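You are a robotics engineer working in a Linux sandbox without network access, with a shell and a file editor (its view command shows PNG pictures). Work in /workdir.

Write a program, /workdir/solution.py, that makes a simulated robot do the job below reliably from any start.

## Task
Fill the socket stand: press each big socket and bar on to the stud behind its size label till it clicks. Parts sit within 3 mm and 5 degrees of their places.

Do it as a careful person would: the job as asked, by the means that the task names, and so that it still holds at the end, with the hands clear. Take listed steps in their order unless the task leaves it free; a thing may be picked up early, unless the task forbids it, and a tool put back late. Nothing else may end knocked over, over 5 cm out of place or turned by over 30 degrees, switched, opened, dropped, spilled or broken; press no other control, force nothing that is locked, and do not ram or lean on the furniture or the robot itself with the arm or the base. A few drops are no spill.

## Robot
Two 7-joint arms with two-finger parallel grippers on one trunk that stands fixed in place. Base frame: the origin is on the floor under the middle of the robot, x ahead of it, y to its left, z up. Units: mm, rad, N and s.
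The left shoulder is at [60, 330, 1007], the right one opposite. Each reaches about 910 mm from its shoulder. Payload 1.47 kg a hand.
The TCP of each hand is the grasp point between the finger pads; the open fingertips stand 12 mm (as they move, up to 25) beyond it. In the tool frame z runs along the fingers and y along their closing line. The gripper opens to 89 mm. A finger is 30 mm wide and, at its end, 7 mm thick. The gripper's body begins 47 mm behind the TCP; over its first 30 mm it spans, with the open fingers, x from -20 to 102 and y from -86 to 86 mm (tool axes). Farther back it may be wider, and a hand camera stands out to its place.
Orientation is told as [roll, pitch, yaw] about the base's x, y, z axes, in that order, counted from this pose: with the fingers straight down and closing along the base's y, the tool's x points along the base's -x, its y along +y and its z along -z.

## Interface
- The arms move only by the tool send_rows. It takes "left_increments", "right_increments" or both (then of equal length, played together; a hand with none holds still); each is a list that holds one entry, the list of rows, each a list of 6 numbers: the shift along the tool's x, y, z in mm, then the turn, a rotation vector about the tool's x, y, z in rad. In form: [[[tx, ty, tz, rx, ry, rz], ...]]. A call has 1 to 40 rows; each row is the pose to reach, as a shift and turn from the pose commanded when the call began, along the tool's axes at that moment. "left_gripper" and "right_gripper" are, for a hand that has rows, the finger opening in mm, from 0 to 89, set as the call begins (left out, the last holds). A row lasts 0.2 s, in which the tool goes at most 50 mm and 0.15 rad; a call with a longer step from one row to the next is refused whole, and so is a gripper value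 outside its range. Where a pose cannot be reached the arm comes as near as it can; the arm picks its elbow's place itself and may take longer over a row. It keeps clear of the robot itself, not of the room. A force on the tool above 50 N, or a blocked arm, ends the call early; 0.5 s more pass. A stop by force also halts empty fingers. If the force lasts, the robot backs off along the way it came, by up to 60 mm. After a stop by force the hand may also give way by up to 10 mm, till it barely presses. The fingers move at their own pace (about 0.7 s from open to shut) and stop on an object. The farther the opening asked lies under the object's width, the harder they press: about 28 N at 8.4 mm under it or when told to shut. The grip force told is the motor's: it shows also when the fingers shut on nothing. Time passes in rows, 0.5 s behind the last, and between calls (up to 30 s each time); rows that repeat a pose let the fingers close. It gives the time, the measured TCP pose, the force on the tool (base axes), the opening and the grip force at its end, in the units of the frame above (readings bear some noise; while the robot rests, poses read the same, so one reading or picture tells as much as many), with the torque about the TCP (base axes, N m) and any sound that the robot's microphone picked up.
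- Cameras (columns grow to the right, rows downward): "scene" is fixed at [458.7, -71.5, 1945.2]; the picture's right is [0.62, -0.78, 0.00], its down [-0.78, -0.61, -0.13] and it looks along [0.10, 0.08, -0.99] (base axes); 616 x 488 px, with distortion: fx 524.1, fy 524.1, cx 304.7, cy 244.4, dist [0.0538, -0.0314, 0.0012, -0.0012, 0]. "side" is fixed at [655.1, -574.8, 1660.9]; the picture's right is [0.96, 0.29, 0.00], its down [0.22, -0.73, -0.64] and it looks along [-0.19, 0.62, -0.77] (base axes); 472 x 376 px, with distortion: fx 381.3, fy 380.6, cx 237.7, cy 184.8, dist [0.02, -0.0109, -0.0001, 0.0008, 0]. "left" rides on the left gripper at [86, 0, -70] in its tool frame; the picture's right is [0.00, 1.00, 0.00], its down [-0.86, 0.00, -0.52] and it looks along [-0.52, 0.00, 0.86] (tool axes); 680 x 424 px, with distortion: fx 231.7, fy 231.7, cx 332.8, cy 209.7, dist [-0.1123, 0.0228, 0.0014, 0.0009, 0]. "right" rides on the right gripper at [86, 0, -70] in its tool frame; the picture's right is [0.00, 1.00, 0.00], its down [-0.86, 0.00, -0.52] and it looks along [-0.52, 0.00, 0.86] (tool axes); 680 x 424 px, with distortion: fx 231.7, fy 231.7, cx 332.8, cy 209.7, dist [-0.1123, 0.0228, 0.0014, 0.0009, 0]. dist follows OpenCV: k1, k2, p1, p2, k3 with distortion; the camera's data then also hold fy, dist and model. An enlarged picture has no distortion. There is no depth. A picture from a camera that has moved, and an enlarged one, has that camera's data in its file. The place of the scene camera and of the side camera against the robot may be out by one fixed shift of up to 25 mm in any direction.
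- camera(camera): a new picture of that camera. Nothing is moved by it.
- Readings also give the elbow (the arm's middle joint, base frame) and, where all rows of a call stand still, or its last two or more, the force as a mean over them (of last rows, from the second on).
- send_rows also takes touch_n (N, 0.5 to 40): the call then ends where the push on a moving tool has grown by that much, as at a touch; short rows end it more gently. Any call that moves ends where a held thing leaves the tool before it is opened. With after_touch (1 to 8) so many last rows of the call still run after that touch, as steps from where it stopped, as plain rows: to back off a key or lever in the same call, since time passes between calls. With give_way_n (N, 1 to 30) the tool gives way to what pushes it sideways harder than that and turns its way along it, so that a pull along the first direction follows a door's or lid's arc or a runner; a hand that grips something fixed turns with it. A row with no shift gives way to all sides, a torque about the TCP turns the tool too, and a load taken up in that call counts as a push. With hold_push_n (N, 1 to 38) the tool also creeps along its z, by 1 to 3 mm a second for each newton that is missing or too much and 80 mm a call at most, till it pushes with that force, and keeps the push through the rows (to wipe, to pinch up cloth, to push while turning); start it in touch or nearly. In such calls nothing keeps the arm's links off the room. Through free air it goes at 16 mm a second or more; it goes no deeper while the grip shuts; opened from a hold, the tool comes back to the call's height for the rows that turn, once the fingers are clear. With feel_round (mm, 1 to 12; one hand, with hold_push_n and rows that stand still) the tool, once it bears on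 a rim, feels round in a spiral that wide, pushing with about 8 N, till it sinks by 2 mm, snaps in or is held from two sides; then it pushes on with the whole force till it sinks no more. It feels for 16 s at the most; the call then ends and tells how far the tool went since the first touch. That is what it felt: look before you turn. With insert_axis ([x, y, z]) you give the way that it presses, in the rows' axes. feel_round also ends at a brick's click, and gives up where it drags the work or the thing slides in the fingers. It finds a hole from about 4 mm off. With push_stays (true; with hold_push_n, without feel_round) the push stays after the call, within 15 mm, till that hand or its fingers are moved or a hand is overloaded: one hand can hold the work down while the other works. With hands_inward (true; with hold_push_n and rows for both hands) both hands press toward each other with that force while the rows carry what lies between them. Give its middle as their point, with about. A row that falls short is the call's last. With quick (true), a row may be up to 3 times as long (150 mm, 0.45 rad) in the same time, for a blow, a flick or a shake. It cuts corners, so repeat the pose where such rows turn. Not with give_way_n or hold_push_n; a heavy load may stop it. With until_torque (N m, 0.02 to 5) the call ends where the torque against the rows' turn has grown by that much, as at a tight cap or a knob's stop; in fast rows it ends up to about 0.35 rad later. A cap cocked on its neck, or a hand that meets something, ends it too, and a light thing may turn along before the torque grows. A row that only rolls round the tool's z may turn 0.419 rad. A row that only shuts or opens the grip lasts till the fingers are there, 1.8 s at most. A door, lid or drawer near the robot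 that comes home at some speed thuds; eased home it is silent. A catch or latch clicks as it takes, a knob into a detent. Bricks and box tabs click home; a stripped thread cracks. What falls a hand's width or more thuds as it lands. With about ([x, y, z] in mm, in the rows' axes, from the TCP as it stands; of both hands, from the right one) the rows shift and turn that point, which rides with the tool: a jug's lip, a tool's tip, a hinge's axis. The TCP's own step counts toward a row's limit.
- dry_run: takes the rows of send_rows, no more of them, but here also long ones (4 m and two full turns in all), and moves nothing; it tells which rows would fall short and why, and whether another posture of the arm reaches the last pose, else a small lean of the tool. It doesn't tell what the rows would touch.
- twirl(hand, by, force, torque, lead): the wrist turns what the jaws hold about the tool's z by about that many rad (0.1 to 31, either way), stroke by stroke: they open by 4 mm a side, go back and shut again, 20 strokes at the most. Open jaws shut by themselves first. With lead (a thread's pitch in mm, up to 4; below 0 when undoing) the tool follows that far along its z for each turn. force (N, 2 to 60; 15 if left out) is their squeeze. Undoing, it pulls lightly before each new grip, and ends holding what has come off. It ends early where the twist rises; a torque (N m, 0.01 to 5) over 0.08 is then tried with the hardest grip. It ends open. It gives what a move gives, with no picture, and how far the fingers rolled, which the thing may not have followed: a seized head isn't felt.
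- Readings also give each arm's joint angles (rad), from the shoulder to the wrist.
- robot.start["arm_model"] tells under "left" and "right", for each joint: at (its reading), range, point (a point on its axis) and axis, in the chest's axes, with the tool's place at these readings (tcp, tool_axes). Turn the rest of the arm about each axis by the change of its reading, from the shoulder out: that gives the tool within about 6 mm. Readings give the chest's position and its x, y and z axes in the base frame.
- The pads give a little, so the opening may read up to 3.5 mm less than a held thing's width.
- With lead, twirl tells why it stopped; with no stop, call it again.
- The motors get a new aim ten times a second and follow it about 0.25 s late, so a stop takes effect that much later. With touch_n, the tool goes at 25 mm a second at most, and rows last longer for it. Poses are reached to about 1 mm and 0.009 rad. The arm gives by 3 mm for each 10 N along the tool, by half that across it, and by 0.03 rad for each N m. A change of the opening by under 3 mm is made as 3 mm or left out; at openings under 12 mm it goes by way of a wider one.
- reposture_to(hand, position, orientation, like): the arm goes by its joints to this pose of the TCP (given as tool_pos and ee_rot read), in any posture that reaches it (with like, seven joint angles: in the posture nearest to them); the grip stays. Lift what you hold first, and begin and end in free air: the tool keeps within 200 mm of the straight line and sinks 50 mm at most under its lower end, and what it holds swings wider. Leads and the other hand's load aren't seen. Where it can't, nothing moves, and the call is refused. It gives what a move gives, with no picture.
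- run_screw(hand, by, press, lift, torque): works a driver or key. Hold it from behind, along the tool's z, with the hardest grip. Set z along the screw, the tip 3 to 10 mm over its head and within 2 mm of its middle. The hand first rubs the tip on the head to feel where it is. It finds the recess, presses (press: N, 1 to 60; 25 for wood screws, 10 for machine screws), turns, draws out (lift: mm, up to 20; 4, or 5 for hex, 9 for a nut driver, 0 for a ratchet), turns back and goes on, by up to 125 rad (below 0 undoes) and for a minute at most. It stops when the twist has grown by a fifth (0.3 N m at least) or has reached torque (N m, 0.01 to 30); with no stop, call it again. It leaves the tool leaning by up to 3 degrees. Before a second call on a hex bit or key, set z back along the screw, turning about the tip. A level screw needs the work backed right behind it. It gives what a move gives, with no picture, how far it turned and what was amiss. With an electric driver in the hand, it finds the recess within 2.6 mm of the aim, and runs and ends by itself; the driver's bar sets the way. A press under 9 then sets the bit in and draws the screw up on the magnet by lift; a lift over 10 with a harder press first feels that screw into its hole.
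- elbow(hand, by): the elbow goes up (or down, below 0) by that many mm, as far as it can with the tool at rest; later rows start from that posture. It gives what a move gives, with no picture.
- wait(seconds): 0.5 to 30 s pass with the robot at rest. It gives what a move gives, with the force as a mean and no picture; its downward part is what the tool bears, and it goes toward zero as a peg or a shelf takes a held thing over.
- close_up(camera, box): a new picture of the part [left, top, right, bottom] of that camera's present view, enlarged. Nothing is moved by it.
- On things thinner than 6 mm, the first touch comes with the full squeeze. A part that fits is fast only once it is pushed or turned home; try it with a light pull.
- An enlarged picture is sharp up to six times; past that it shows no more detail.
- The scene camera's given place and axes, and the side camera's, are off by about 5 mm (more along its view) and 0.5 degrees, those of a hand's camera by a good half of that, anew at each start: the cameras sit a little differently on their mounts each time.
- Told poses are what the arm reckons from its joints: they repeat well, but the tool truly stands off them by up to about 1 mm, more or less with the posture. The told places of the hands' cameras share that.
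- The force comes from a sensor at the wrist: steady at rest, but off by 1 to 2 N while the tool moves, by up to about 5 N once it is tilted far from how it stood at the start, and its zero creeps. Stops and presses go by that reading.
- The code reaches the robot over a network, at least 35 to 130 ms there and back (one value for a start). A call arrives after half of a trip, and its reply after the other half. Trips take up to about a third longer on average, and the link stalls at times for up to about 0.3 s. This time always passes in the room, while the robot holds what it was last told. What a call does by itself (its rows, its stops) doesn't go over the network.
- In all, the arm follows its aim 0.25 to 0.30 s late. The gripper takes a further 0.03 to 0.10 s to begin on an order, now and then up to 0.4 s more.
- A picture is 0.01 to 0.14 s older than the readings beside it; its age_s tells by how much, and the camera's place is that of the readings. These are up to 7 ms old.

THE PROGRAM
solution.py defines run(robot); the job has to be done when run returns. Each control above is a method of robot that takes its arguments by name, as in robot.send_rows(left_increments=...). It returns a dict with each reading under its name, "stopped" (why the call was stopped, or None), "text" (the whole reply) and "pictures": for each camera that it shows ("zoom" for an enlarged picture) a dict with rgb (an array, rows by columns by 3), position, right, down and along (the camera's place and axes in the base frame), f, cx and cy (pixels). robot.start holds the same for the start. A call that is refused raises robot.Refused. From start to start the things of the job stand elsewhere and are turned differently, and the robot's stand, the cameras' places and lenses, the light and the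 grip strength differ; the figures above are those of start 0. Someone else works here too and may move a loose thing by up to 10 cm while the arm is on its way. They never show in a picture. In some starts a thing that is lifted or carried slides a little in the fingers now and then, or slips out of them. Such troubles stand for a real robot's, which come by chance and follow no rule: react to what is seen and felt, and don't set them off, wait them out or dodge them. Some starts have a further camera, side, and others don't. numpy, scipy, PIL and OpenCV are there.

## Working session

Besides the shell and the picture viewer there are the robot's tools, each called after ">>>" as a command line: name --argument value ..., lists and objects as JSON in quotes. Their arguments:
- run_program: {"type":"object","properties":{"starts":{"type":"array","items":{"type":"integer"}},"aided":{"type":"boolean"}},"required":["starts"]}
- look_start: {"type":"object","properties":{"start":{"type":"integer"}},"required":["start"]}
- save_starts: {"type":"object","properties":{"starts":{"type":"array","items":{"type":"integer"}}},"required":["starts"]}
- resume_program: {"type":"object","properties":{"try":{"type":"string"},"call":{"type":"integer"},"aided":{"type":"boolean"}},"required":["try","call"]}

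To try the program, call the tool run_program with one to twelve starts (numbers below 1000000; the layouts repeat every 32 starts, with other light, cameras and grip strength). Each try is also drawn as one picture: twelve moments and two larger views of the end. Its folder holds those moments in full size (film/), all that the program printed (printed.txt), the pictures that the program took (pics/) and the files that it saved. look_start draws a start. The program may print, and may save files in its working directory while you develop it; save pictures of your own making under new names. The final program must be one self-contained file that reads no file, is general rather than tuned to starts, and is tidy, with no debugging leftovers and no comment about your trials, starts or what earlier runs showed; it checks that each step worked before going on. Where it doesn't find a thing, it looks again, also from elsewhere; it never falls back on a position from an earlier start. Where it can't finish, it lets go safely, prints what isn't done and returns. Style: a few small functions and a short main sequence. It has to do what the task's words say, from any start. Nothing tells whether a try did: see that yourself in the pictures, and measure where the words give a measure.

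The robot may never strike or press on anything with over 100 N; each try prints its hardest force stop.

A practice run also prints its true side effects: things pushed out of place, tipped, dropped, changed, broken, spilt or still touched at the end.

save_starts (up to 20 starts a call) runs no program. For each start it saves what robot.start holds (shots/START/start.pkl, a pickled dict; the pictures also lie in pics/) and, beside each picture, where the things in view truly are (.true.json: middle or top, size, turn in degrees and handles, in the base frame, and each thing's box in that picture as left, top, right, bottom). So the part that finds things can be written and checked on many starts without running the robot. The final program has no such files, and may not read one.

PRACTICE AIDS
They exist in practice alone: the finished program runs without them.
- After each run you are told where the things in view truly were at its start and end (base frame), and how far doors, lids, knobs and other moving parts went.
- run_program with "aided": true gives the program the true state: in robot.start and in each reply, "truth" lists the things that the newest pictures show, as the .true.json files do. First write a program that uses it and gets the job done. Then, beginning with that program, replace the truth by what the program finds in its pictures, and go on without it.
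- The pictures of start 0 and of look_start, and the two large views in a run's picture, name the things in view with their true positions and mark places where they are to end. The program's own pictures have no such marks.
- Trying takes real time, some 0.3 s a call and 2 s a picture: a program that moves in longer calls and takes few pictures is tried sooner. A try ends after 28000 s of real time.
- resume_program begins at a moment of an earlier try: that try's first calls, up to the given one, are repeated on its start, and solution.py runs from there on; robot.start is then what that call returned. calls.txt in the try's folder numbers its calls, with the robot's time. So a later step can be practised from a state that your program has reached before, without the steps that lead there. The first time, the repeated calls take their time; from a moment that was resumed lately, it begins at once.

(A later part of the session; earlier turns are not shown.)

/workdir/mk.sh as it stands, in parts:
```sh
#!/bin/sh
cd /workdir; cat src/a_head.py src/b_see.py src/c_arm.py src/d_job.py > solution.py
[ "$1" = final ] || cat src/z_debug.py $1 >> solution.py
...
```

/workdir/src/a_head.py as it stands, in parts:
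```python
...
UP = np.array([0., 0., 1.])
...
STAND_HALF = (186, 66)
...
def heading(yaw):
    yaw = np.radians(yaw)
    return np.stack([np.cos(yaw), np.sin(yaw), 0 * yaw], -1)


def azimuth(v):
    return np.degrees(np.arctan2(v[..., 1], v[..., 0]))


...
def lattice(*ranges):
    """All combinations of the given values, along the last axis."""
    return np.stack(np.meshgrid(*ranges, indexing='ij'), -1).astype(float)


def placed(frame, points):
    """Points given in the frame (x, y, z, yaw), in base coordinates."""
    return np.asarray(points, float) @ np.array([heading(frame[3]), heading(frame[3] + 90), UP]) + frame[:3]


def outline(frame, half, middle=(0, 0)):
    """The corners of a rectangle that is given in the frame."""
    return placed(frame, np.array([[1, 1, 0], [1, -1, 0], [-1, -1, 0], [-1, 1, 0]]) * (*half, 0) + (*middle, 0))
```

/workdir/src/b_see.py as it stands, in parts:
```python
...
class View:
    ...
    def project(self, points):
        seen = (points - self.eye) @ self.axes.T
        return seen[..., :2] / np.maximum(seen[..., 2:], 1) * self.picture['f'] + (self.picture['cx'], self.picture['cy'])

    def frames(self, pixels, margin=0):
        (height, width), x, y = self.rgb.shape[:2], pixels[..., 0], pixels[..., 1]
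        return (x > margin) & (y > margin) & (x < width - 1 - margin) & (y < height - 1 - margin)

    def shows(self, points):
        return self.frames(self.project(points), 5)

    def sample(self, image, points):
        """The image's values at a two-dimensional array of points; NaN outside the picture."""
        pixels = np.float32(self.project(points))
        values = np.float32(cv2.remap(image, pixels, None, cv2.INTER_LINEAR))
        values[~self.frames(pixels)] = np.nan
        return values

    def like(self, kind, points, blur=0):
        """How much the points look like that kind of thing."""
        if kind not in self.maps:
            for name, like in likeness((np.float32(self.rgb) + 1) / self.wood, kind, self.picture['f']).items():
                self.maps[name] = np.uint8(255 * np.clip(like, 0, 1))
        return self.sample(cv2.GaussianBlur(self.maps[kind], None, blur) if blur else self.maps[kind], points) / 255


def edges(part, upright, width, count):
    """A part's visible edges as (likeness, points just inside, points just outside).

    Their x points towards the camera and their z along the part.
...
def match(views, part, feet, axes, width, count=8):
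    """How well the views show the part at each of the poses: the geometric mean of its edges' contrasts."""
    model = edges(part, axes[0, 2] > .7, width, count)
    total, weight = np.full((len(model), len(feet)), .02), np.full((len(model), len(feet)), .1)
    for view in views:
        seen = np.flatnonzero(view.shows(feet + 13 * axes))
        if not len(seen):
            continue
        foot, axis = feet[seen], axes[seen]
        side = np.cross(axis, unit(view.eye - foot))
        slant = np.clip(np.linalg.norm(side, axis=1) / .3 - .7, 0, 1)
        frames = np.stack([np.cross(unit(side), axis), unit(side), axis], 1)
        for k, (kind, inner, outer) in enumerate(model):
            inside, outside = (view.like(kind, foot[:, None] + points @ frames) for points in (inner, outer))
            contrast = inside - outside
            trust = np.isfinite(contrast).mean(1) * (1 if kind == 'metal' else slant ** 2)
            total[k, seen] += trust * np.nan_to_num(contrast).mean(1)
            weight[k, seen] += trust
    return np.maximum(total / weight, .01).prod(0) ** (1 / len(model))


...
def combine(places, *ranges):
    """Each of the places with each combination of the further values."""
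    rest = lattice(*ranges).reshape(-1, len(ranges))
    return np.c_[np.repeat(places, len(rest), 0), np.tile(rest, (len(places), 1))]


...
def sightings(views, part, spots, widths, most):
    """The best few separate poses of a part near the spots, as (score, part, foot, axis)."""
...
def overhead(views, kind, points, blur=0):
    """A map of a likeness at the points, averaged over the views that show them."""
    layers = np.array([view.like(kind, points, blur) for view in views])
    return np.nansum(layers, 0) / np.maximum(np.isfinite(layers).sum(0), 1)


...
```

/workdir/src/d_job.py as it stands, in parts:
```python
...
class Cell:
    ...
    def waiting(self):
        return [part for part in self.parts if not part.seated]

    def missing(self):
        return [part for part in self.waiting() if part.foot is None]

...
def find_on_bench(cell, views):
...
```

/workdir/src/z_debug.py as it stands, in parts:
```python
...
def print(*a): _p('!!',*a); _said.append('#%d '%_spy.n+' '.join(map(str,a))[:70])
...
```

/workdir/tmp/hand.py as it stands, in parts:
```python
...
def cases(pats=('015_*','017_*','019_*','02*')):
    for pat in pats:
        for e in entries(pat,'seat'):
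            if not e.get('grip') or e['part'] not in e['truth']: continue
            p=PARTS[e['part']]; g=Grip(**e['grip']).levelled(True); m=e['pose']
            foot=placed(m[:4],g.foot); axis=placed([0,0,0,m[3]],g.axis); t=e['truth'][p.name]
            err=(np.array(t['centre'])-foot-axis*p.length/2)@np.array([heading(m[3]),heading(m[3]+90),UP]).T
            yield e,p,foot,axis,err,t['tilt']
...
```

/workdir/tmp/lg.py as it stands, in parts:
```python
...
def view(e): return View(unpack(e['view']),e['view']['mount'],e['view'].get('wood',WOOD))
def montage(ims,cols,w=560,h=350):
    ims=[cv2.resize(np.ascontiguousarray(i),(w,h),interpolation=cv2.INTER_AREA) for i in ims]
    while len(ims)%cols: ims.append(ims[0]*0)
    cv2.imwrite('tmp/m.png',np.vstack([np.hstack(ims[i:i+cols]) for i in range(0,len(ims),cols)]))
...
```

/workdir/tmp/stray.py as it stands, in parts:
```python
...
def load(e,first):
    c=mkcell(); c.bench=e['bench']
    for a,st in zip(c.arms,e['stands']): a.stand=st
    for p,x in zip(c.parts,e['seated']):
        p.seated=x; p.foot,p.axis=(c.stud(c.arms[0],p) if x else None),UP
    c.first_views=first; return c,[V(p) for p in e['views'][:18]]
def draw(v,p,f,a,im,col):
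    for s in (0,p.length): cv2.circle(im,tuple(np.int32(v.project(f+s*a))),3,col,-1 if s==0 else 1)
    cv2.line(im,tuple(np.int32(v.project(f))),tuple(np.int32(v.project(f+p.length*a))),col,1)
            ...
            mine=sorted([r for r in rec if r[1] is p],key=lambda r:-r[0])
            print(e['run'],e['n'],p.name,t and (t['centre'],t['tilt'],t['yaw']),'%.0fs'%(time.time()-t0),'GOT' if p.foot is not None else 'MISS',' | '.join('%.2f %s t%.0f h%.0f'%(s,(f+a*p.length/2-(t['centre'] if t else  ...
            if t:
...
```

View /workdir/tmp/m.png

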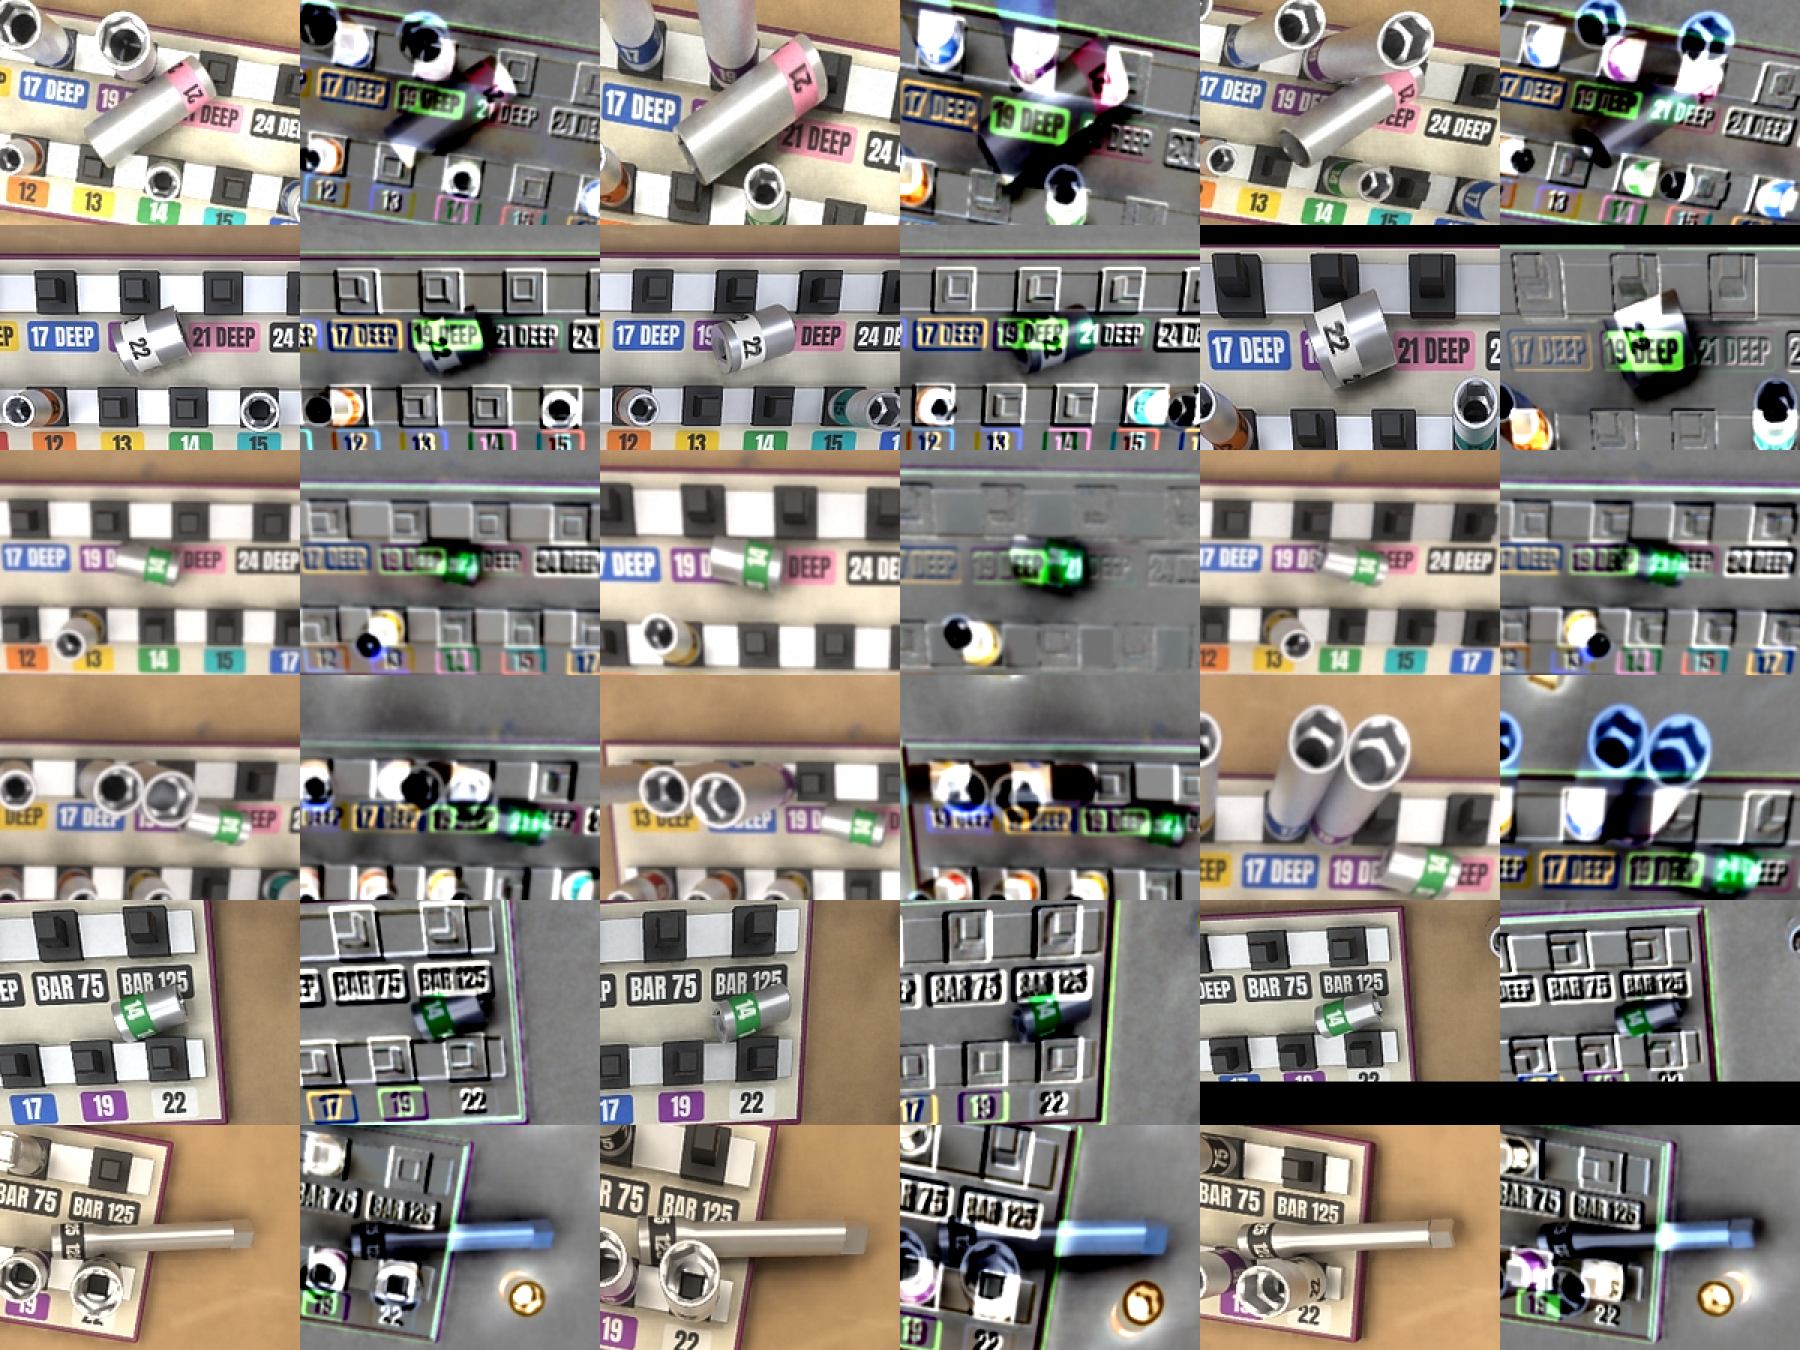

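```bash
cd /workdir; cat tmp/plan32.out; cat > tmp/diffs.py <<'E'
import sys; sys.path.insert(0,'tmp'); from stray import *
cs=pickle.load(open('tmp/cases.pkl','rb')); ims=[]
def registered(v,f,st,st0):
    pts=outline([0,0,0,0],STAND_HALF)+15*UP
    H=cv2.getPerspectiveTransform(np.float32(f.project(placed(st0,pts))),np.float32(v.project(placed(st,pts))))
    return cv2.warpPerspective(f.rgb,H,v.rgb.shape[1::-1],borderMode=cv2.BORDER_REPLICATE)
def novelty(v,ref,f):
    a,b=(np.log(cv2.GaussianBlur(np.float32(im),None,.7)/w*100+15) for im,w in((v.rgb,v.wood),(ref,f.wood)))
    M=np.float32([[1/3,1/3,1/3],[-1,0,1],[-.5,1,-.5]]).T
    a,b=a@M,b@M; k=np.ones((3,3))
    d=a-np.clip(a,cv2.erode(b,k),cv2.dilate(b,k))
    return d
if __name__=='__main__':
 for k in [cs[i] for i in map(int,sys.argv[1:])]:
    e=k['e']; cen=np.array(e['truth'][k['name']]['centre'],float); views=[V(p) for p in e['views'][:18]]; first=[V(p) for p in k['first']['views'][:18]]
    st=e['stands'][0]
    idx=[i for i in np.argsort([np.linalg.norm(v.eye[:2]-cen[:2]) for v in views]) if views[i].frames(views[i].project(cen),30)]
    for i in idx[:2]:
        v,f=views[i],first[i]; side=1-i//9
        d=novelty(v,registered(v,f,e['stands'][side],k['first']['stands'][side]),f)
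        x,y=np.int32(v.project(cen))
        ch=np.hypot(d[...,1],1.3*d[...,2])
        for im in (v.rgb[...,::-1],np.uint8(np.clip(128+d[...,[0,0,0]]*200,0,255)),np.uint8(np.clip(np.dstack([ch,ch,ch])*2000,0,255))):
            ims.append(cv2.copyMakeBorder(np.ascontiguousarray(im),400,400,400,400,0)[y+325:y+475,x+300:x+500].copy())
 montage(ims,6,300,225)
E
python3 tmp/diffs.py 1 2 3 6 10 14
```

```text
0 18 3s 13@20, lay-180 14, up-30 14, 13 deep@30, 24 deep@20, bar 75@20, up-30 19 deep, bar 125@20 
1 17 2s up-30 15, up-30 17, 13 deep@20, bar 125@20 
2 20 3s up60 10, lay0 12, up-30 12, up-30 13, 13 deep@30, up60 bar 75, bar 125@20 
3 18 3s lay-180 13, up-30 13, up-30 14, 13 deep@30 
4 20 3s lay180 22, up-30 22, 13 deep@30, lay-180 17 deep, up-30 17 deep, up-30 bar 75, bar 125@20 
5 20 3s up60 14, up-30 19, 13 deep@30, up-30 19 deep, lay0 bar 75, up-30 bar 75 
6 18 3s up60 14, lay0 19, up-30 19, B:13 deep, bar 75@20, B:13 deep, bar 125@20, 13 deep@30 
7 21 4s lay-180 14, up60 14, 13 deep@30, lay-180 17 deep, up60 17 deep, lay0 bar 75, up-30 bar 75 
8 21 3s lay-90 12, up-30 12, lay-180 22, up60 22, up-30 19 deep, up60 bar 75 
9 21 3s 13@20, up-30 10, lay0 17, up-30 17, relay 13 deep, 24 deep@20, lay0 bar 75, up-30 bar 75, bar 125@20 
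10 16 2s 10@20, up-30 13 deep 
11 16 2s up-30 19, 13 deep@30, 24 deep@20, bar 125@20 
12 21 3s 13@20, lay0 10, up-30 10, lay-90 14, up-30 14, 14@20, up-30 19, B:13 deep, 21 deep@20, 24 deep@20, relay 13 deep, 13 deep@20 
13 19 3s up-30 13, lay-180 17, up-30 17, 13 deep@30, up60 21 deep, bar 125@20 
14 24 4s lay0 10, up-30 10, lay0 12, up-30 12, lay90 19, up-30 19, 13 deep@20, up-30 21 deep, lay0 bar 75, up-30 bar 75 
15 18 3s lay-180 12, up-30 12, up60 17, 13 deep@30 
16 21 4s up-30 13, up60 19, up60 17 deep, lay-180 19 deep, up-30 19 deep, up-30 bar 75 
17 18 3s 17@20, 13 deep@20, up-30 24 deep, up60 bar 75, B:bar 125, relay bar 125, bar 125@20 
18 21 4s lay0 15, up-30 15, lay0 22, up-30 22, 13 deep@30, 21 deep@20, 24 deep@20, lay0 bar 75, up-30 bar 75 
19 19 3s lay0 10, up-30 10, 13 deep@20, up60 19 deep, up60 24 deep, bar 125@20 
20 19 3s lay-180 15, up-30 15, up60 22, 13 deep@30, 24 deep@20, up-30 19 deep 
21 22 4s up60 13, up60 15, lay0 17, up-30 17, 13 deep@20, lay-180 19 deep, up60 19 deep, up60 bar 75 
22 19 3s 22@20, up-30 13, up-30 17, 13 deep@30, 21 deep@20, 24 deep@20, lay0 bar 75, up-30 bar 75 
23 18 3s up60 15, up-30 13 deep, up-30 24 deep 
24 21 3s up60 15, lay180 13 deep, up-30 13 deep, up-30 19 deep, up-30 24 deep, up60 bar 75 
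```

View /workdir/tmp/m.png

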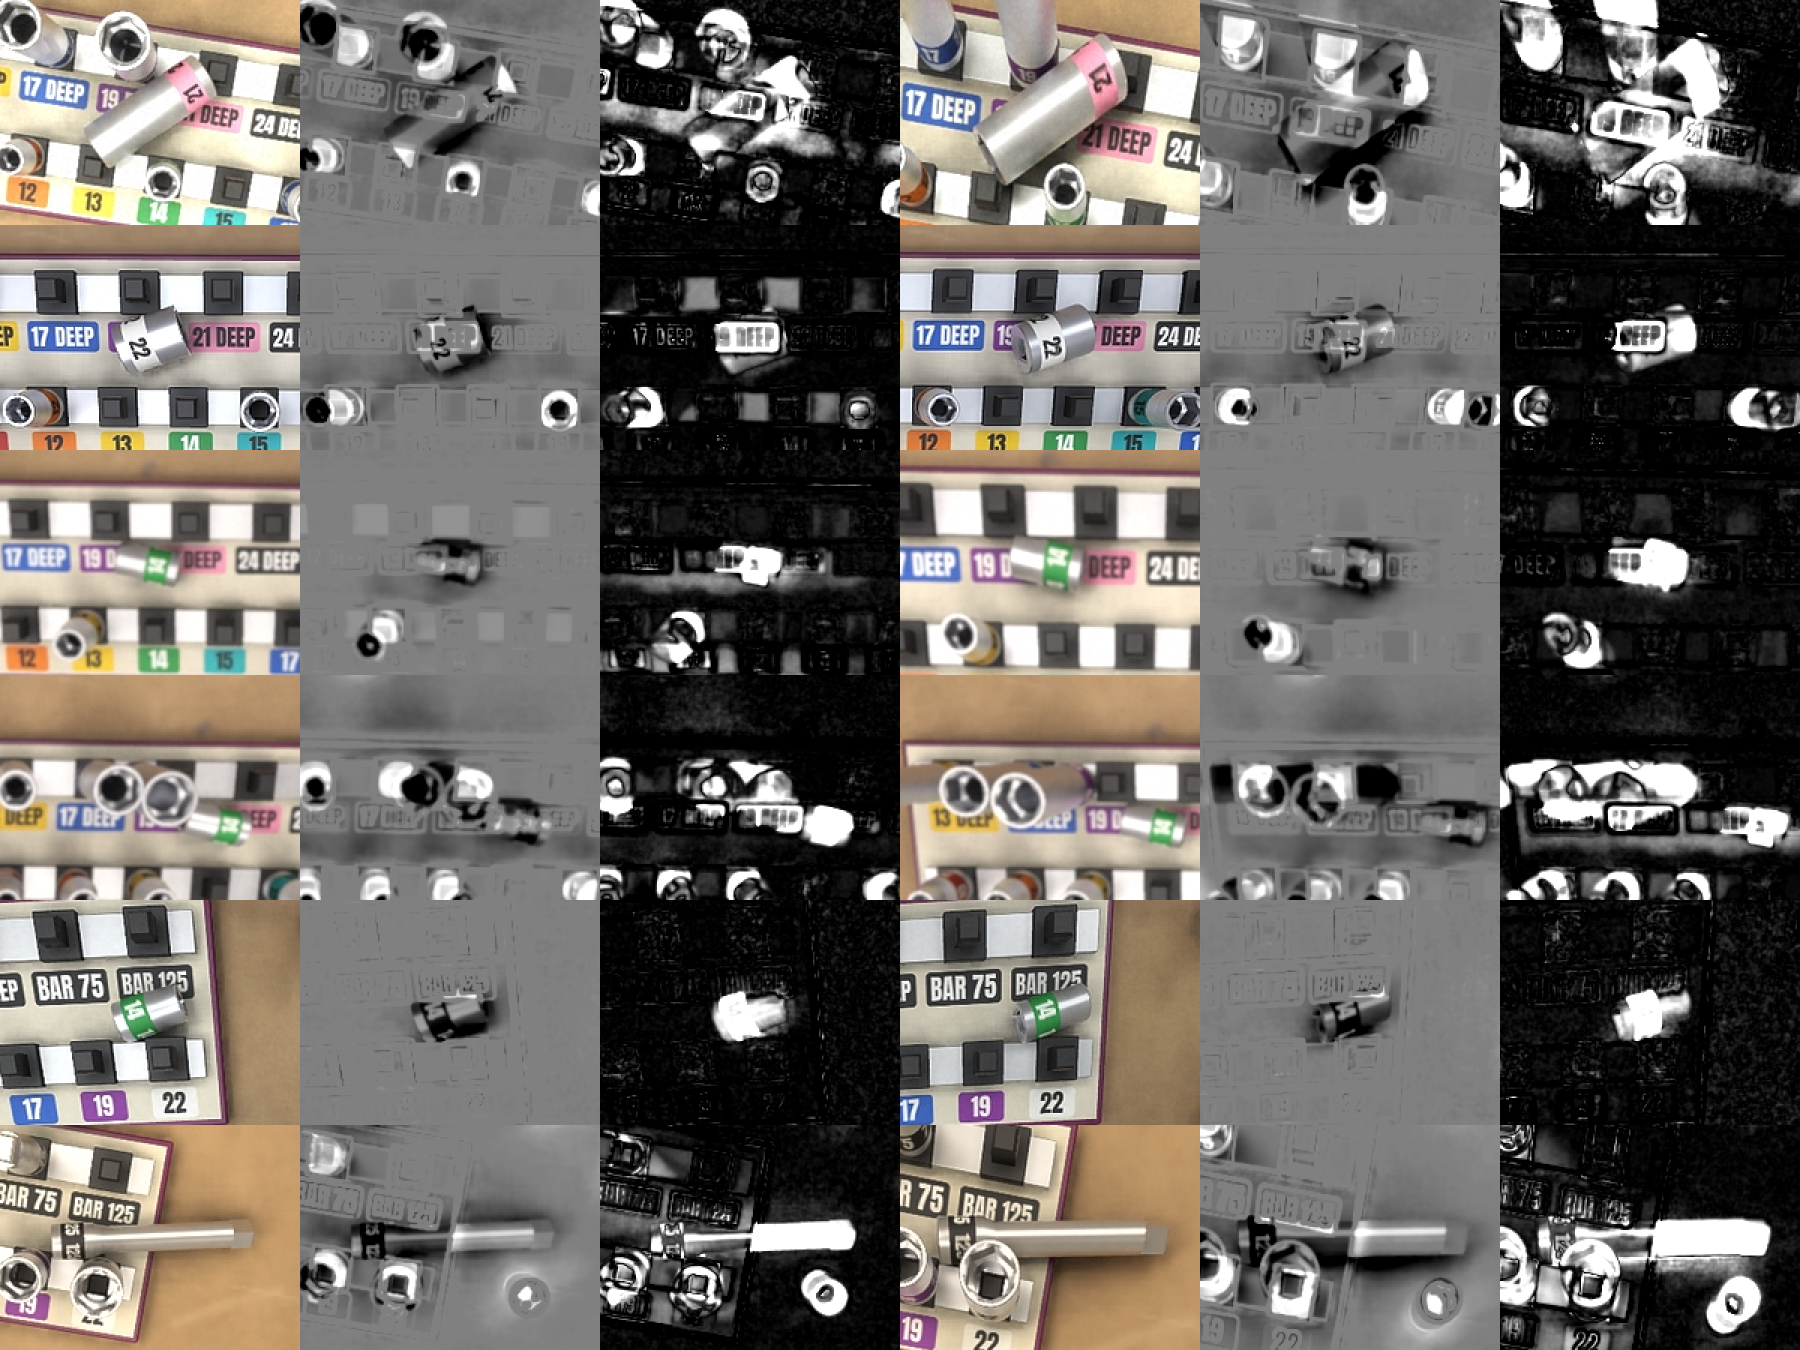

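```bash
cd /workdir; python3 - <<'E'
s=open('src/b_see.py').read()
s=s.replace('''        return self.sample(cv2.GaussianBlur(self.maps[kind], None, blur) if blur else self.maps[kind], points) / 255

''','''        return self.sample(cv2.GaussianBlur(self.maps[kind], None, blur) if blur else self.maps[kind], points) / 255

    def contrast(self, kind, inner, outer):
        return self.like(kind, inner) - self.like(kind, outer)

''')
s=s.replace('''            inside, outside = (view.like(kind, foot[:, None] + points @ frames) for points in (inner, outer))
            contrast = inside - outside
''','''            contrast = view.contrast(kind, *(foot[:, None] + points @ frames for points in (inner, outer)))
''')
open('src/b_see.py','w').write(s)
E
cat > tmp/chg.py <<'E'
import sys; sys.path.insert(0,'tmp'); from stray import *
import copy
P=dict(sat=.25,blur=.6,c=15,dead=.03)
class Change(View):
    def __init__(self, view, earlier, corners, earlier_corners, known):
        self.__dict__.update(view.__dict__)
        warp = cv2.getPerspectiveTransform(np.float32(earlier.project(earlier_corners)), np.float32(view.project(corners)))
        self.now, self.earlier = view, copy.copy(view)
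        self.earlier.rgb, self.earlier.maps, self.earlier.wood = cv2.warpPerspective(earlier.rgb, warp, view.rgb.shape[1::-1], borderMode=cv2.BORDER_REPLICATE), {}, earlier.wood
        self.logs = [np.log(cv2.GaussianBlur(np.float32(v.rgb), None, P['blur']) / v.wood * 130 + P['c']) for v in (self.now, self.earlier)]
        mask=np.zeros(view.rgb.shape[:2],np.uint8)
        for part in known:
            ring = heading(np.arange(0, 360, 20)) * (part.radius + 2)
            ring = Rotation.align_vectors([part.axis],[UP])[0].apply(ring)
            cv2.fillConvexPoly(mask, cv2.convexHull(np.int32(view.project(np.vstack([ring + part.foot, ring + part.foot + (part.length+1) * part.axis])))), 1)
        self.logs[0][mask>0]=np.nan
        self.mask=np.where(mask,np.nan,0).astype(np.float32)
    def contrast(self, kind, inner, outer):
        if kind != 'metal':
            now, earlier = (v.contrast(kind, inner, outer) for v in (self.now, self.earlier))
            return now - np.maximum(earlier, 0) + self.sample(self.mask, inner)
        now, earlier = (self.sample(log, inner) - self.sample(log, outer) for log in self.logs)
        return np.clip((np.minimum(np.abs(now), np.abs(now - earlier)).max(-1)-P['dead']) / P['sat'], 0, 1)
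def changes(k):
    e=k['e']; c,views=load(e,None); first=[V(p) for p in k['first']['views'][:18]]
    for p in c.waiting():
        t=e['truth'][p.name]
    off.find_on_bench(c,views)
    target=[p for p in c.parts if p.name==k['name']][0]; got=target.foot; target.foot=None
    known=[p for p in c.parts if p.foot is not None]; pts=outline([0,0,0,0],STAND_HALF)+15*UP
    ch=[Change(v,f,placed(e['stands'][1-i//9],pts),placed(k['first']['stands'][1-i//9],pts),known) for i,(v,f) in enumerate(zip(views,first))]
    return c,ch,target,got
if __name__=='__main__':
  cs=pickle.load(open('tmp/cases.pkl','rb')); ims=[]
  for k in [cs[i] for i in map(int,sys.argv[1:])] or cs:
    c,ch,p,got=changes(k); t=k['e']['truth'][p.name]; cen=np.array(t['centre'],float)
    # best pose near truth
    t0=time.time(); out=[]
    up=t['tilt']<45
    hs=np.arange(0,360,15); sl=90-t['tilt']
    best=None
    for slope in {sl,-sl} if not up else [90]:
        ax=heading(hs)*np.cos(np.radians(slope))+UP*np.sin(np.radians(slope)); spots=np.c_[cen+(13-p.length/2)*ax,hs,np.full(len(hs),slope)]
        spots=np.vstack([spots,spots+(.01,.01,.01,0,0 if up else .01)])
        for r in sightings(ch,p,spots,(2,2,1.5,1.5,1.2,1.2),1):
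            if best is None or r[0]>best[0]: best=r
    print(k['case'],t['tilt'],'bench' if got is not None else '',best and '%.2f %s t%.0f h%.0f'%(best[0],(best[2]+best[3]*p.length/2-cen).round(1),np.degrees(np.arccos(best[3][2])),azimuth(best[3])),flush=True)
    k['true']=best and best[2:]
    v=sorted([v for v in ch if v.frames(v.project(cen),30)],key=lambda v:np.linalg.norm(v.eye[:2]-cen[:2]))[0]; im=v.rgb[...,::-1].copy()
    if best: draw(v,p,*best[2:],im,(0,0,255))
    x,y=np.int32(v.project(cen)); ims.append(cv2.copyMakeBorder(im,400,400,400,400,0)[y+325:y+475,x+300:x+500].copy())
  montage(ims,6,300,225)
E
time python3 tmp/chg.py
```

```text
013_start7:255:19 0  0.42 [ 1.7  2.6 -1.1] t0 h-50
015_start2:536:21 deep 85  0.34 [ 1.6 -0.8 -2.3] t89 h124
018_start13:334:22 90  0.37 [ 0.8 -0.7  1.7] t92 h-75
018_start14:211:14 90  0.41 [2.6 0.4 0.3] t91 h76
018_start14:326:22 82  0.30 [ 2.4 -1.4  0.8] t80 h-1
018_start14:530:19 0  0.46 [ 0.9  0.9 -0.9] t0 h1
018_start14:642:19 deep 3  0.31 [ 0.7  0.9 -2.2] t0 h26
018_start14:795:bar 75 108  0.44 [1.4 1.  0.6] t107 h-142
018_start15:382:22 0  0.33 [-0.9 -0.1  0.4] t0 h4
018_start15:586:22 89  0.23 [-3.9  2.5  1.2] t94 h47
018_start16:170:14 90  0.48 [0.4 0.4 0.2] t89 h-72
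018_start16:283:22 105  0.34 [ 0.7  0.7 -2.7] t103 h-26
018_start16:648:17 deep 0  0.41 [0.1 0.8 0.1] t0 h43
019_start11:618:13 deep 83 bench 0.48 [ 1.8  0.8 -0.8] t84 h-139
019_start2:907:bar 125 94  0.39 [ 1.3 -0.1 -2.1] t94 h-88
020_start12:535:14 99  0.37 [-1.8  0.6  0.1] t97 h23
020_start12:897:bar 75 0  None
020_start2:711:bar 75 80 bench 0.43 [ 1.3 -0.1 -1.7] t82 h-175
real	2m19.265s
user	2m20.660s
sys	0m2.259s
```

```bash
cd /workdir; cat > tmp/prep.py <<'E'
import sys; sys.path.insert(0,'tmp'); from stray import *
cs=pickle.load(open('tmp/cases.pkl','rb'))
import os; os.makedirs('tmp/cs',exist_ok=True)
def prep(k,i):
    e=k['e']; c,views=load(e,None); off.find_on_bench(c,views)
    k['found']=[(p.foot,p.axis) for p in c.parts]; e['views']=e['views'][:18]; k['first']=dict(k['first'],views=k['first']['views'][:18])
    pickle.dump(k,open('tmp/cs/%02d.pkl'%i,'wb'))
    for p in c.waiting():
        t=e['truth'][p.name]
        if p.foot is None or np.linalg.norm(p.foot+p.axis*p.length/2-t['centre'])>5: print(i,k['case'],p.name,p.foot,t['centre'],t['tilt'],flush=True)
if __name__=='__main__':
  for i,k in enumerate(cs):
    if i%2==int(sys.argv[1]): prep(k,i)
E
python3 tmp/prep.py 0 > tmp/p0.out & python3 tmp/prep.py 1 > tmp/p1.out; wait; sort -n tmp/p0.out tmp/p1.out; tail -7 tmp/plan32.out
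```

```text
0 013_start7:255:19 19 None [475.0, 205.0, 930.0] 0
1 015_start2:536:21 deep 21 deep None [587.0, 107.0, 937.0] 85
2 018_start13:334:22 14 None [266.0, -249.0, 11.0] 90
2 018_start13:334:22 22 None [601.0, 149.0, 926.0] 90
3 018_start14:211:14 14 None [528.0, 137.0, 922.0] 90
4 018_start14:326:22 14 None [528.0, 137.0, 922.0] 90
4 018_start14:326:22 22 None [526.0, 41.0, 928.0] 82
5 018_start14:530:19 14 None [528.0, 137.0, 922.0] 90
5 018_start14:530:19 19 None [489.0, -20.0, 939.0] 0
5 018_start14:530:19 22 None [526.0, 41.0, 928.0] 82
6 018_start14:642:19 deep 14 None [528.0, 137.0, 922.0] 90
6 018_start14:642:19 deep 19 None [489.0, -20.0, 939.0] 0
6 018_start14:642:19 deep 19 deep None [553.0, 188.0, 958.0] 3
6 018_start14:642:19 deep 22 None [526.0, 41.0, 928.0] 82
7 018_start14:795:bar 75 14 None [528.0, 137.0, 922.0] 90
7 018_start14:795:bar 75 19 None [489.0, -20.0, 939.0] 0
7 018_start14:795:bar 75 19 deep None [553.0, 187.0, 958.0] 3
7 018_start14:795:bar 75 22 None [524.0, 38.0, 928.0] 82
7 018_start14:795:bar 75 bar 75 None [505.0, -83.0, 917.0] 108
8 018_start15:382:22 14 None [259.0, -30.0, 11.0] 90
8 018_start15:382:22 22 None [566.0, -82.0, 977.0] 0
9 018_start15:586:22 14 None [259.0, -30.0, 11.0] 90
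9 018_start15:586:22 22 None [570.0, -49.0, 947.0] 89
10 018_start16:170:14 14 None [500.0, -183.0, 922.0] 90
11 018_start16:283:22 14 None [500.0, -183.0, 922.0] 90
11 018_start16:283:22 22 None [501.0, -70.0, 930.0] 105
12 018_start16:648:17 deep 14 None [500.0, -183.0, 922.0] 90
12 018_start16:648:17 deep 17 deep None [534.0, 92.0, 954.0] 0
12 018_start16:648:17 deep 22 None [501.0, -69.0, 930.0] 105
13 019_start11:618:13 deep 13 deep [686.2 251.5 910. ] [655.0, 225.0, 915.0] 83
14 019_start2:907:bar 125 bar 125 None [546.0, -108.0, 919.0] 94
15 020_start12:535:14 14 None [636.0, 118.0, 924.0] 99
16 020_start12:897:bar 75 14 None [636.0, 118.0, 924.0] 99
16 020_start12:897:bar 75 bar 75 None [675.0, -30.0, 959.0] 0
17 020_start2:711:bar 75 bar 75 [680.9   0.3 911.6] [641.0, -3.0, 917.0] 80
25 19 3s up-30 12, 13 deep@20, lay-180 17 deep, up-30 17 deep, up-30 19 deep 
26 18 3s 13 deep@30, up-30 19 deep, lay-180 21 deep, up60 21 deep 
27 21 3s up60 12, lay0 13 deep, up-30 13 deep, up-30 24 deep, lay0 bar 75, up-30 bar 75, bar 125@20 
28 18 3s up-30 12, up-30 17, up60 17 deep 
29 18 3s up-30 13, lay-180 22, up-30 22, 13 deep@20 
30 19 3s up-30 13, 13 deep@20, up60 21 deep, lay180 24 deep, up60 24 deep 
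31 21 3s lay0 15, up-30 15, lay0 13 deep, up-30 13 deep, lay180 21 deep, up60 21 deep 
```

```bash
cd /workdir; cat > tmp/glob_.py <<'E'
import sys; sys.path.insert(0,'tmp'); from stray import *
import copy
P=dict(sat=.25,blur=.6,c=15,dead=.03,most=1200)
for a in sys.argv[1:]:
    if '=' in a: k,v=a.split('='); P[k]=eval(v)
class Change(View):
    def __init__(self, view, earlier, corners, earlier_corners, known):
        self.__dict__.update(view.__dict__)
        warp = cv2.getPerspectiveTransform(np.float32(earlier.project(earlier_corners)), np.float32(view.project(corners)))
        self.now, self.earlier = view, copy.copy(view)
        self.earlier.rgb, self.earlier.maps, self.earlier.wood = cv2.warpPerspective(earlier.rgb, warp, view.rgb.shape[1::-1], borderMode=cv2.BORDER_REPLICATE), {}, earlier.wood
        self.mask=np.zeros(view.rgb.shape[:2],np.float32)
        for part in known:
            ring = heading(np.arange(0, 360, 20)) * (part.radius + 2)
            ring = Rotation.align_vectors([part.axis],[UP])[0].apply(ring)
            cv2.fillConvexPoly(self.mask, cv2.convexHull(np.int32(view.project(np.vstack([ring + part.foot, ring + part.foot + (part.length+1) * part.axis])))), np.nan)
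        self.logs = [np.log(cv2.GaussianBlur(np.float32(v.rgb), None, P['blur']) / v.wood * 130 + P['c'])+self.mask[...,None] for v in (self.now, self.earlier)]
        now, earlier = (np.array([np.roll(l,1,a)-np.roll(l,-1,a) for a in (0,1)]) for l in self.logs)
        e=np.hypot(*now).max(-1), np.hypot(*earlier).max(-1)
        self.busy=cv2.GaussianBlur(np.nan_to_num(np.clip((e[0]-cv2.dilate(e[1],np.ones((3,3)))-.03)/.2,0,1)),None,4)+self.mask
    def like(self,kind,points,blur=0): return self.sample(self.busy,points)
    def contrast(self, kind, inner, outer):
        if kind != 'metal':
            now, earlier = (v.contrast(kind, inner, outer) for v in (self.now, self.earlier))
            return now - np.maximum(earlier, 0) + self.sample(self.mask, inner)
        now, earlier = (self.sample(log, inner) - self.sample(log, outer) for log in self.logs)
        return np.clip((np.minimum(np.abs(now), np.abs(now - earlier)).max(-1)-P['dead']) / P['sat'], 0, 1)
def case(i):
    k=pickle.load(open('tmp/cs/%02d.pkl'%i,'rb')); e=k['e']; c,views=load(e,None); first=[V(p) for p in k['first']['views']]
    for p,(f,a) in zip(c.parts,k['found']): p.foot,p.axis=f,a
    [p for p in c.parts if p.name==k['name']][0].foot=None
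    known=[p for p in c.parts if p.foot is not None]; pts=outline([0,0,0,0],STAND_HALF)+15*UP
    ch=[Change(v,f,placed(e['stands'][1-i//9],pts),placed(k['first']['stands'][1-i//9],pts),known) for i,(v,f) in enumerate(zip(views,first)) if v.shows(placed(e['stands'][0],lattice(np.arange(-180,181,30),[-60,0,60],[15]))).any()]
    return k,c,ch
if __name__=='__main__':
  ims=[]
  for i in [int(a) for a in sys.argv[1:] if '=' not in a]:
    k,c,ch=case(i); st=c.arms[0].stand
    vox=placed(st,lattice(np.arange(-230,231,4),np.arange(-110,111,4),np.arange(12,56,6)))
    busy=np.stack([overhead(ch,'metal',vox[:,:,j]+8*UP) for j in range(vox.shape[2])],-1)
    im=cv2.resize(np.uint8(np.clip(busy.max(-1)*700,0,255)).T,None,fx=4,fy=4,interpolation=0); im=np.dstack([im]*3)
    thr=np.sort(busy,None)[-P['most']]; im[...,0][cv2.resize(np.uint8(busy.max(-1)>thr).T,None,fx=4,fy=4,interpolation=0)>0]=0
    for p in c.missing():
        rel=(np.array(k['e']['truth'][p.name]['centre'])-st[:3])@np.array([heading(st[3]),heading(st[3]+90)]).T
        cv2.circle(im,np.int32(rel+(232,112)).tolist(),5,(0,0,255),1)
    cv2.putText(im,'%d %s %.2f'%(i,k['case'],thr),(2,12),0,.4,(0,255,255),1); ims.append(im)
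  montage(ims,4,464,224)
E
time python3 tmp/glob_.py $(seq 0 17)
```

```text
/workdir/tmp/glob_.py:20: RuntimeWarning: overflow encountered in divide
  self.busy=cv2.GaussianBlur(np.nan_to_num(np.clip((e[0]-cv2.dilate(e[1],np.ones((3,3)))-.03)/.2,0,1)),None,4)+self.mask

real	0m16.070s
user	0m15.815s
sys	0m0.618s
```

View /workdir/tmp/m.png

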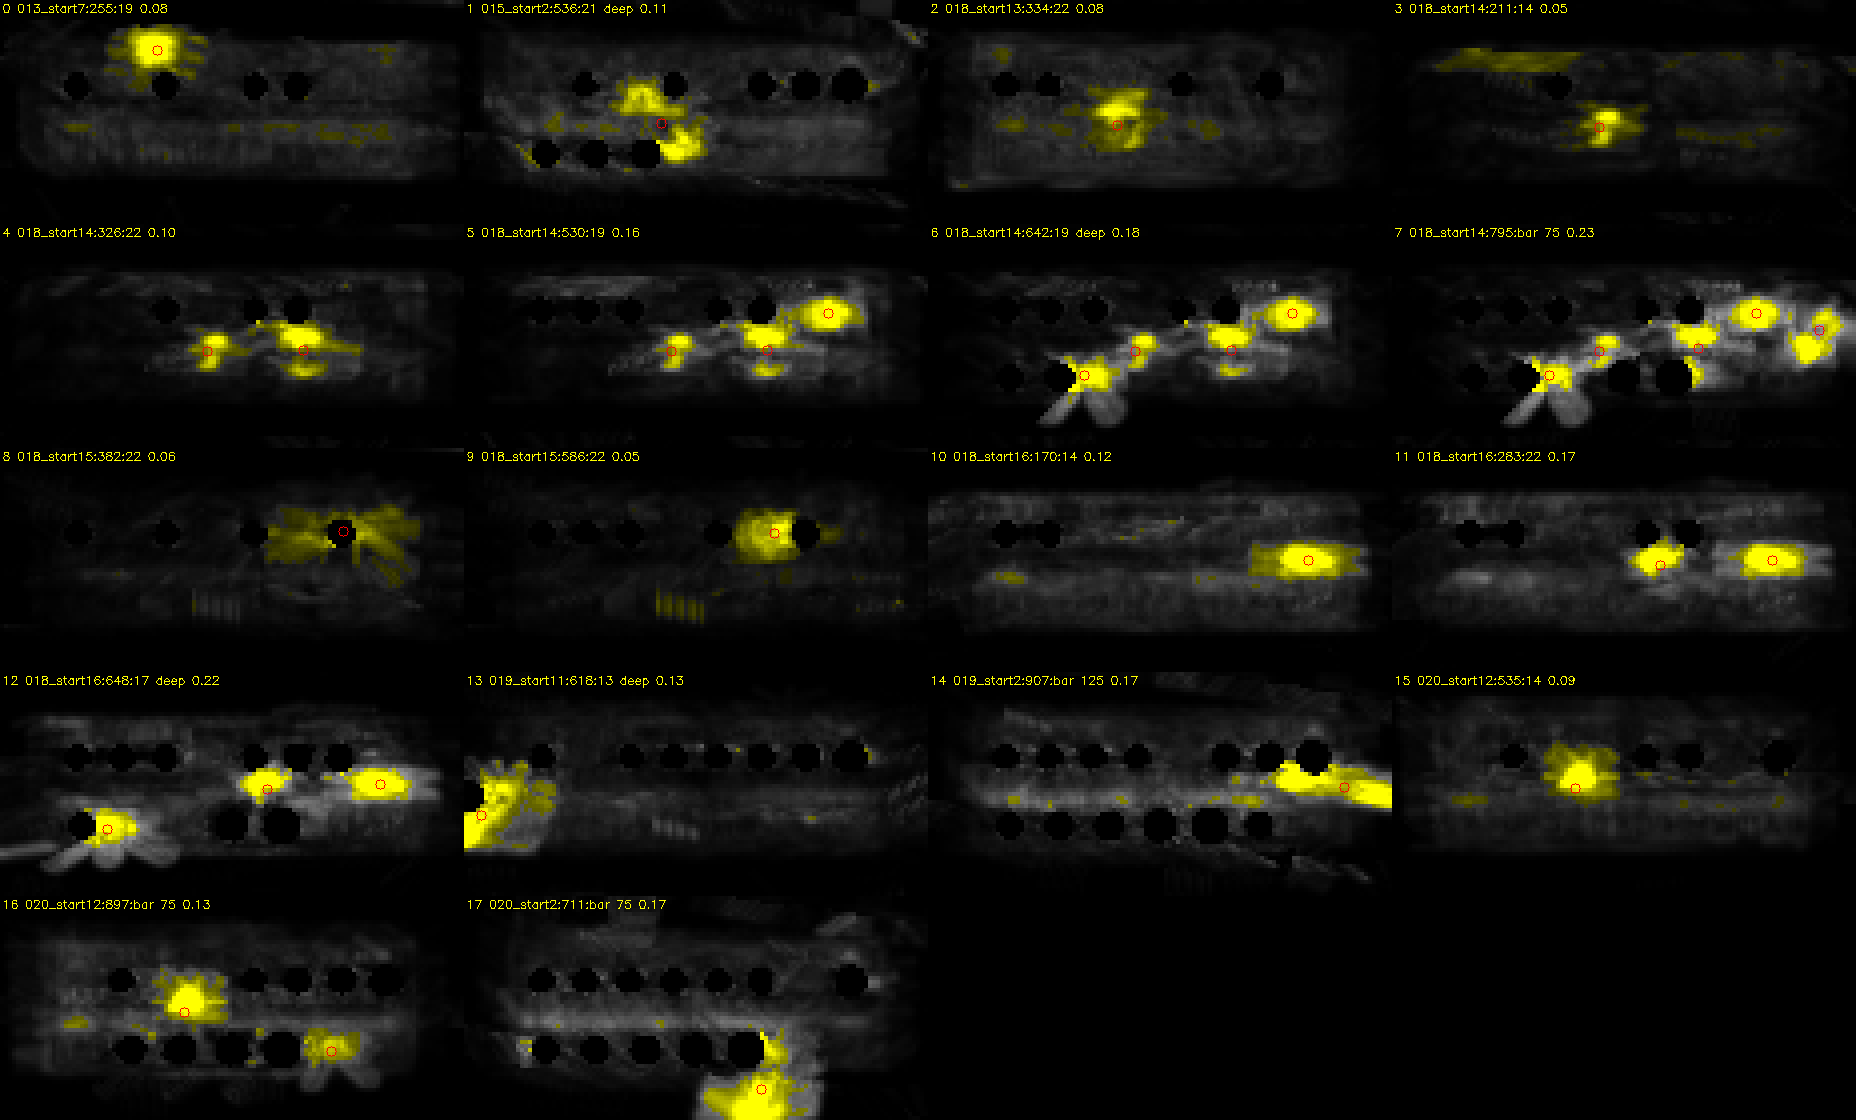

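```bash
cd /workdir; cat > tmp/glob2.py <<'E'
import sys; sys.path.insert(0,'tmp'); from glob_ import *
import warnings; warnings.simplefilter('ignore')
for i in [int(a) for a in sys.argv[1:] if '=' not in a]:
    k,c,ch=case(i); st=c.arms[0].stand
    vox=placed(st,lattice(np.arange(-250,251,4),np.arange(-130,131,4),np.arange(12,56,6))).reshape(126,-1,3)
    busy=overhead(ch,'metal',vox+8*UP); places=vox[busy>np.sort(busy,None)[-P['most']]]
    for p in c.missing():
        t=k['e']['truth'][p.name]; t0=time.time()
        if P.get('only') and p.name!=k['name']: continue
        f=sightings(ch,p,combine(places,np.arange(0,360,15),P.get('slopes',[-15,0,15,40])),(2,2,1.5,1.5,1.2,1.2),4)
        f=[(s/.75 if a[2]<=.7 else s,q,fo,a) for s,q,fo,a in f]
        f+=sightings(ch,p,combine(places,[0],[90]),(2,2,1.5,1.5,1.2,1.2),3)
        f.sort(key=lambda r:-r[0])
        print(i,p.name,'t%d z%d'%(t['tilt'],t['centre'][2]-900),'%.0fs'%(time.time()-t0),' | '.join('%.2f %s t%.0f h%.0f'%(s,np.int32((fo+a*p.length/2-t['centre']).round()),np.degrees(np.arccos(a[2])),azimuth(a)) for s,_,fo,a in f[:3]),flush=True)
E
python3 tmp/glob2.py 0 1 2 3 4 5 6 8 9 only=1 > tmp/p0.out & python3 tmp/glob2.py 7 10 11 12 13 14 15 16 17 only=1 > tmp/p1.out; wait; sort -n tmp/p0.out tmp/p1.out
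```

```text
0 19 t0 z30 11s 0.41 [ 2  3 -1] t0 h0 | 0.35 [-2 -4 -2] t28 h75 | 0.31 [ 2  1 -5] t47 h-105
1 21 deep t85 z37 10s 0.45 [ 2 -1 -2] t89 h124 | 0.23 [  6   6 -13] t77 h133 | 0.23 [-8 -3 -5] t83 h103
2 22 t90 z26 6s 0.50 [-2 -1  2] t93 h-64 | 0.34 [-12  -1  12] t107 h-30 | 0.32 [-4 -7 -6] t98 h-11
3 14 t90 z22 9s 0.54 [2 0 0] t92 h75 | 0.24 [11 -1 -5] t98 h124 | 0.23 [ 3  1 10] t0 h0
4 22 t82 z28 6s 0.40 [ 2 -1  1] t80 h-1 | 0.27 [ -1 -18  -1] t88 h0 | 0.26 [-6 17 11] t57 h99
5 19 t0 z39 9s 0.46 [ 1  1 -1] t0 h0 | 0.34 [ 2 -2 -6] t34 h95 | 0.28 [ 2 -9  5] t59 h84
6 19 deep t3 z58 10s 0.29 [ -63 -207   -1] t0 h0 | 0.23 [ -50 -187  -42] t116 h55 | 0.23 [-12 -32 -34] t93 h-117
7 bar 75 t108 z17 10s 0.58 [1 1 1] t108 h-142 | 0.30 [ 50 270  27] t0 h0 | 0.29 [ 5 -6  4] t112 h-163
8 22 t0 z77 6s 0.24 [  5  16 -21] t35 h84 | 0.21 [ -8 -10 -18] t40 h-139 | 0.19 [  4 -16 -19] t0 h0
9 22 t89 z47 6s 0.35 [-2  2  2] t92 h74 | 0.26 [  9  10 -34] t75 h142 | 0.25 [-13   7  -7] t87 h6
10 14 t90 z22 11s 0.64 [0 1 0] t90 h-71 | 0.32 [-4 -8 -2] t60 h-70 | 0.31 [9 0 3] t102 h-116
11 22 t105 z30 7s 0.45 [ 1  0 -5] t103 h-28 | 0.33 [-13  -3  10] t114 h41 | 0.32 [  4  -7 -13] t63 h36
12 17 deep t0 z54 10s 0.40 [0 1 0] t0 h0 | 0.16 [  4 -12  24] t0 h0 | 0.15 [  9  19 -31] t77 h65
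13 13 deep t83 z15 11s 0.64 [ 2  1 -1] t85 h-138 | 0.42 [ 3 -1 -3] t87 h-146 | 0.30 [-2  6 -3] t84 h-129
14 bar 125 t94 z19 8s 0.51 [ 1  0 -2] t94 h-88 | 0.30 [ 4  1 26] t52 h-87 | 0.21 [ 2  0 -6] t84 h91
15 14 t99 z24 10s 0.49 [-2  1  0] t99 h22 | 0.33 [-14   6   2] t107 h-74 | 0.33 [ 3  3 -1] t66 h30
16 bar 75 t0 z59 9s 0.27 [  0   1 -18] t0 h0 | 0.24 [-35 152 -48] t109 h30 | 0.19 [-30 155 -54] t107 h67
17 bar 75 t80 z17 9s 0.55 [ 2  0 -3] t86 h-176 | 0.31 [  6  -5 -16] t108 h172 | 0.29 [ 5 -3 -8] t86 h13
```

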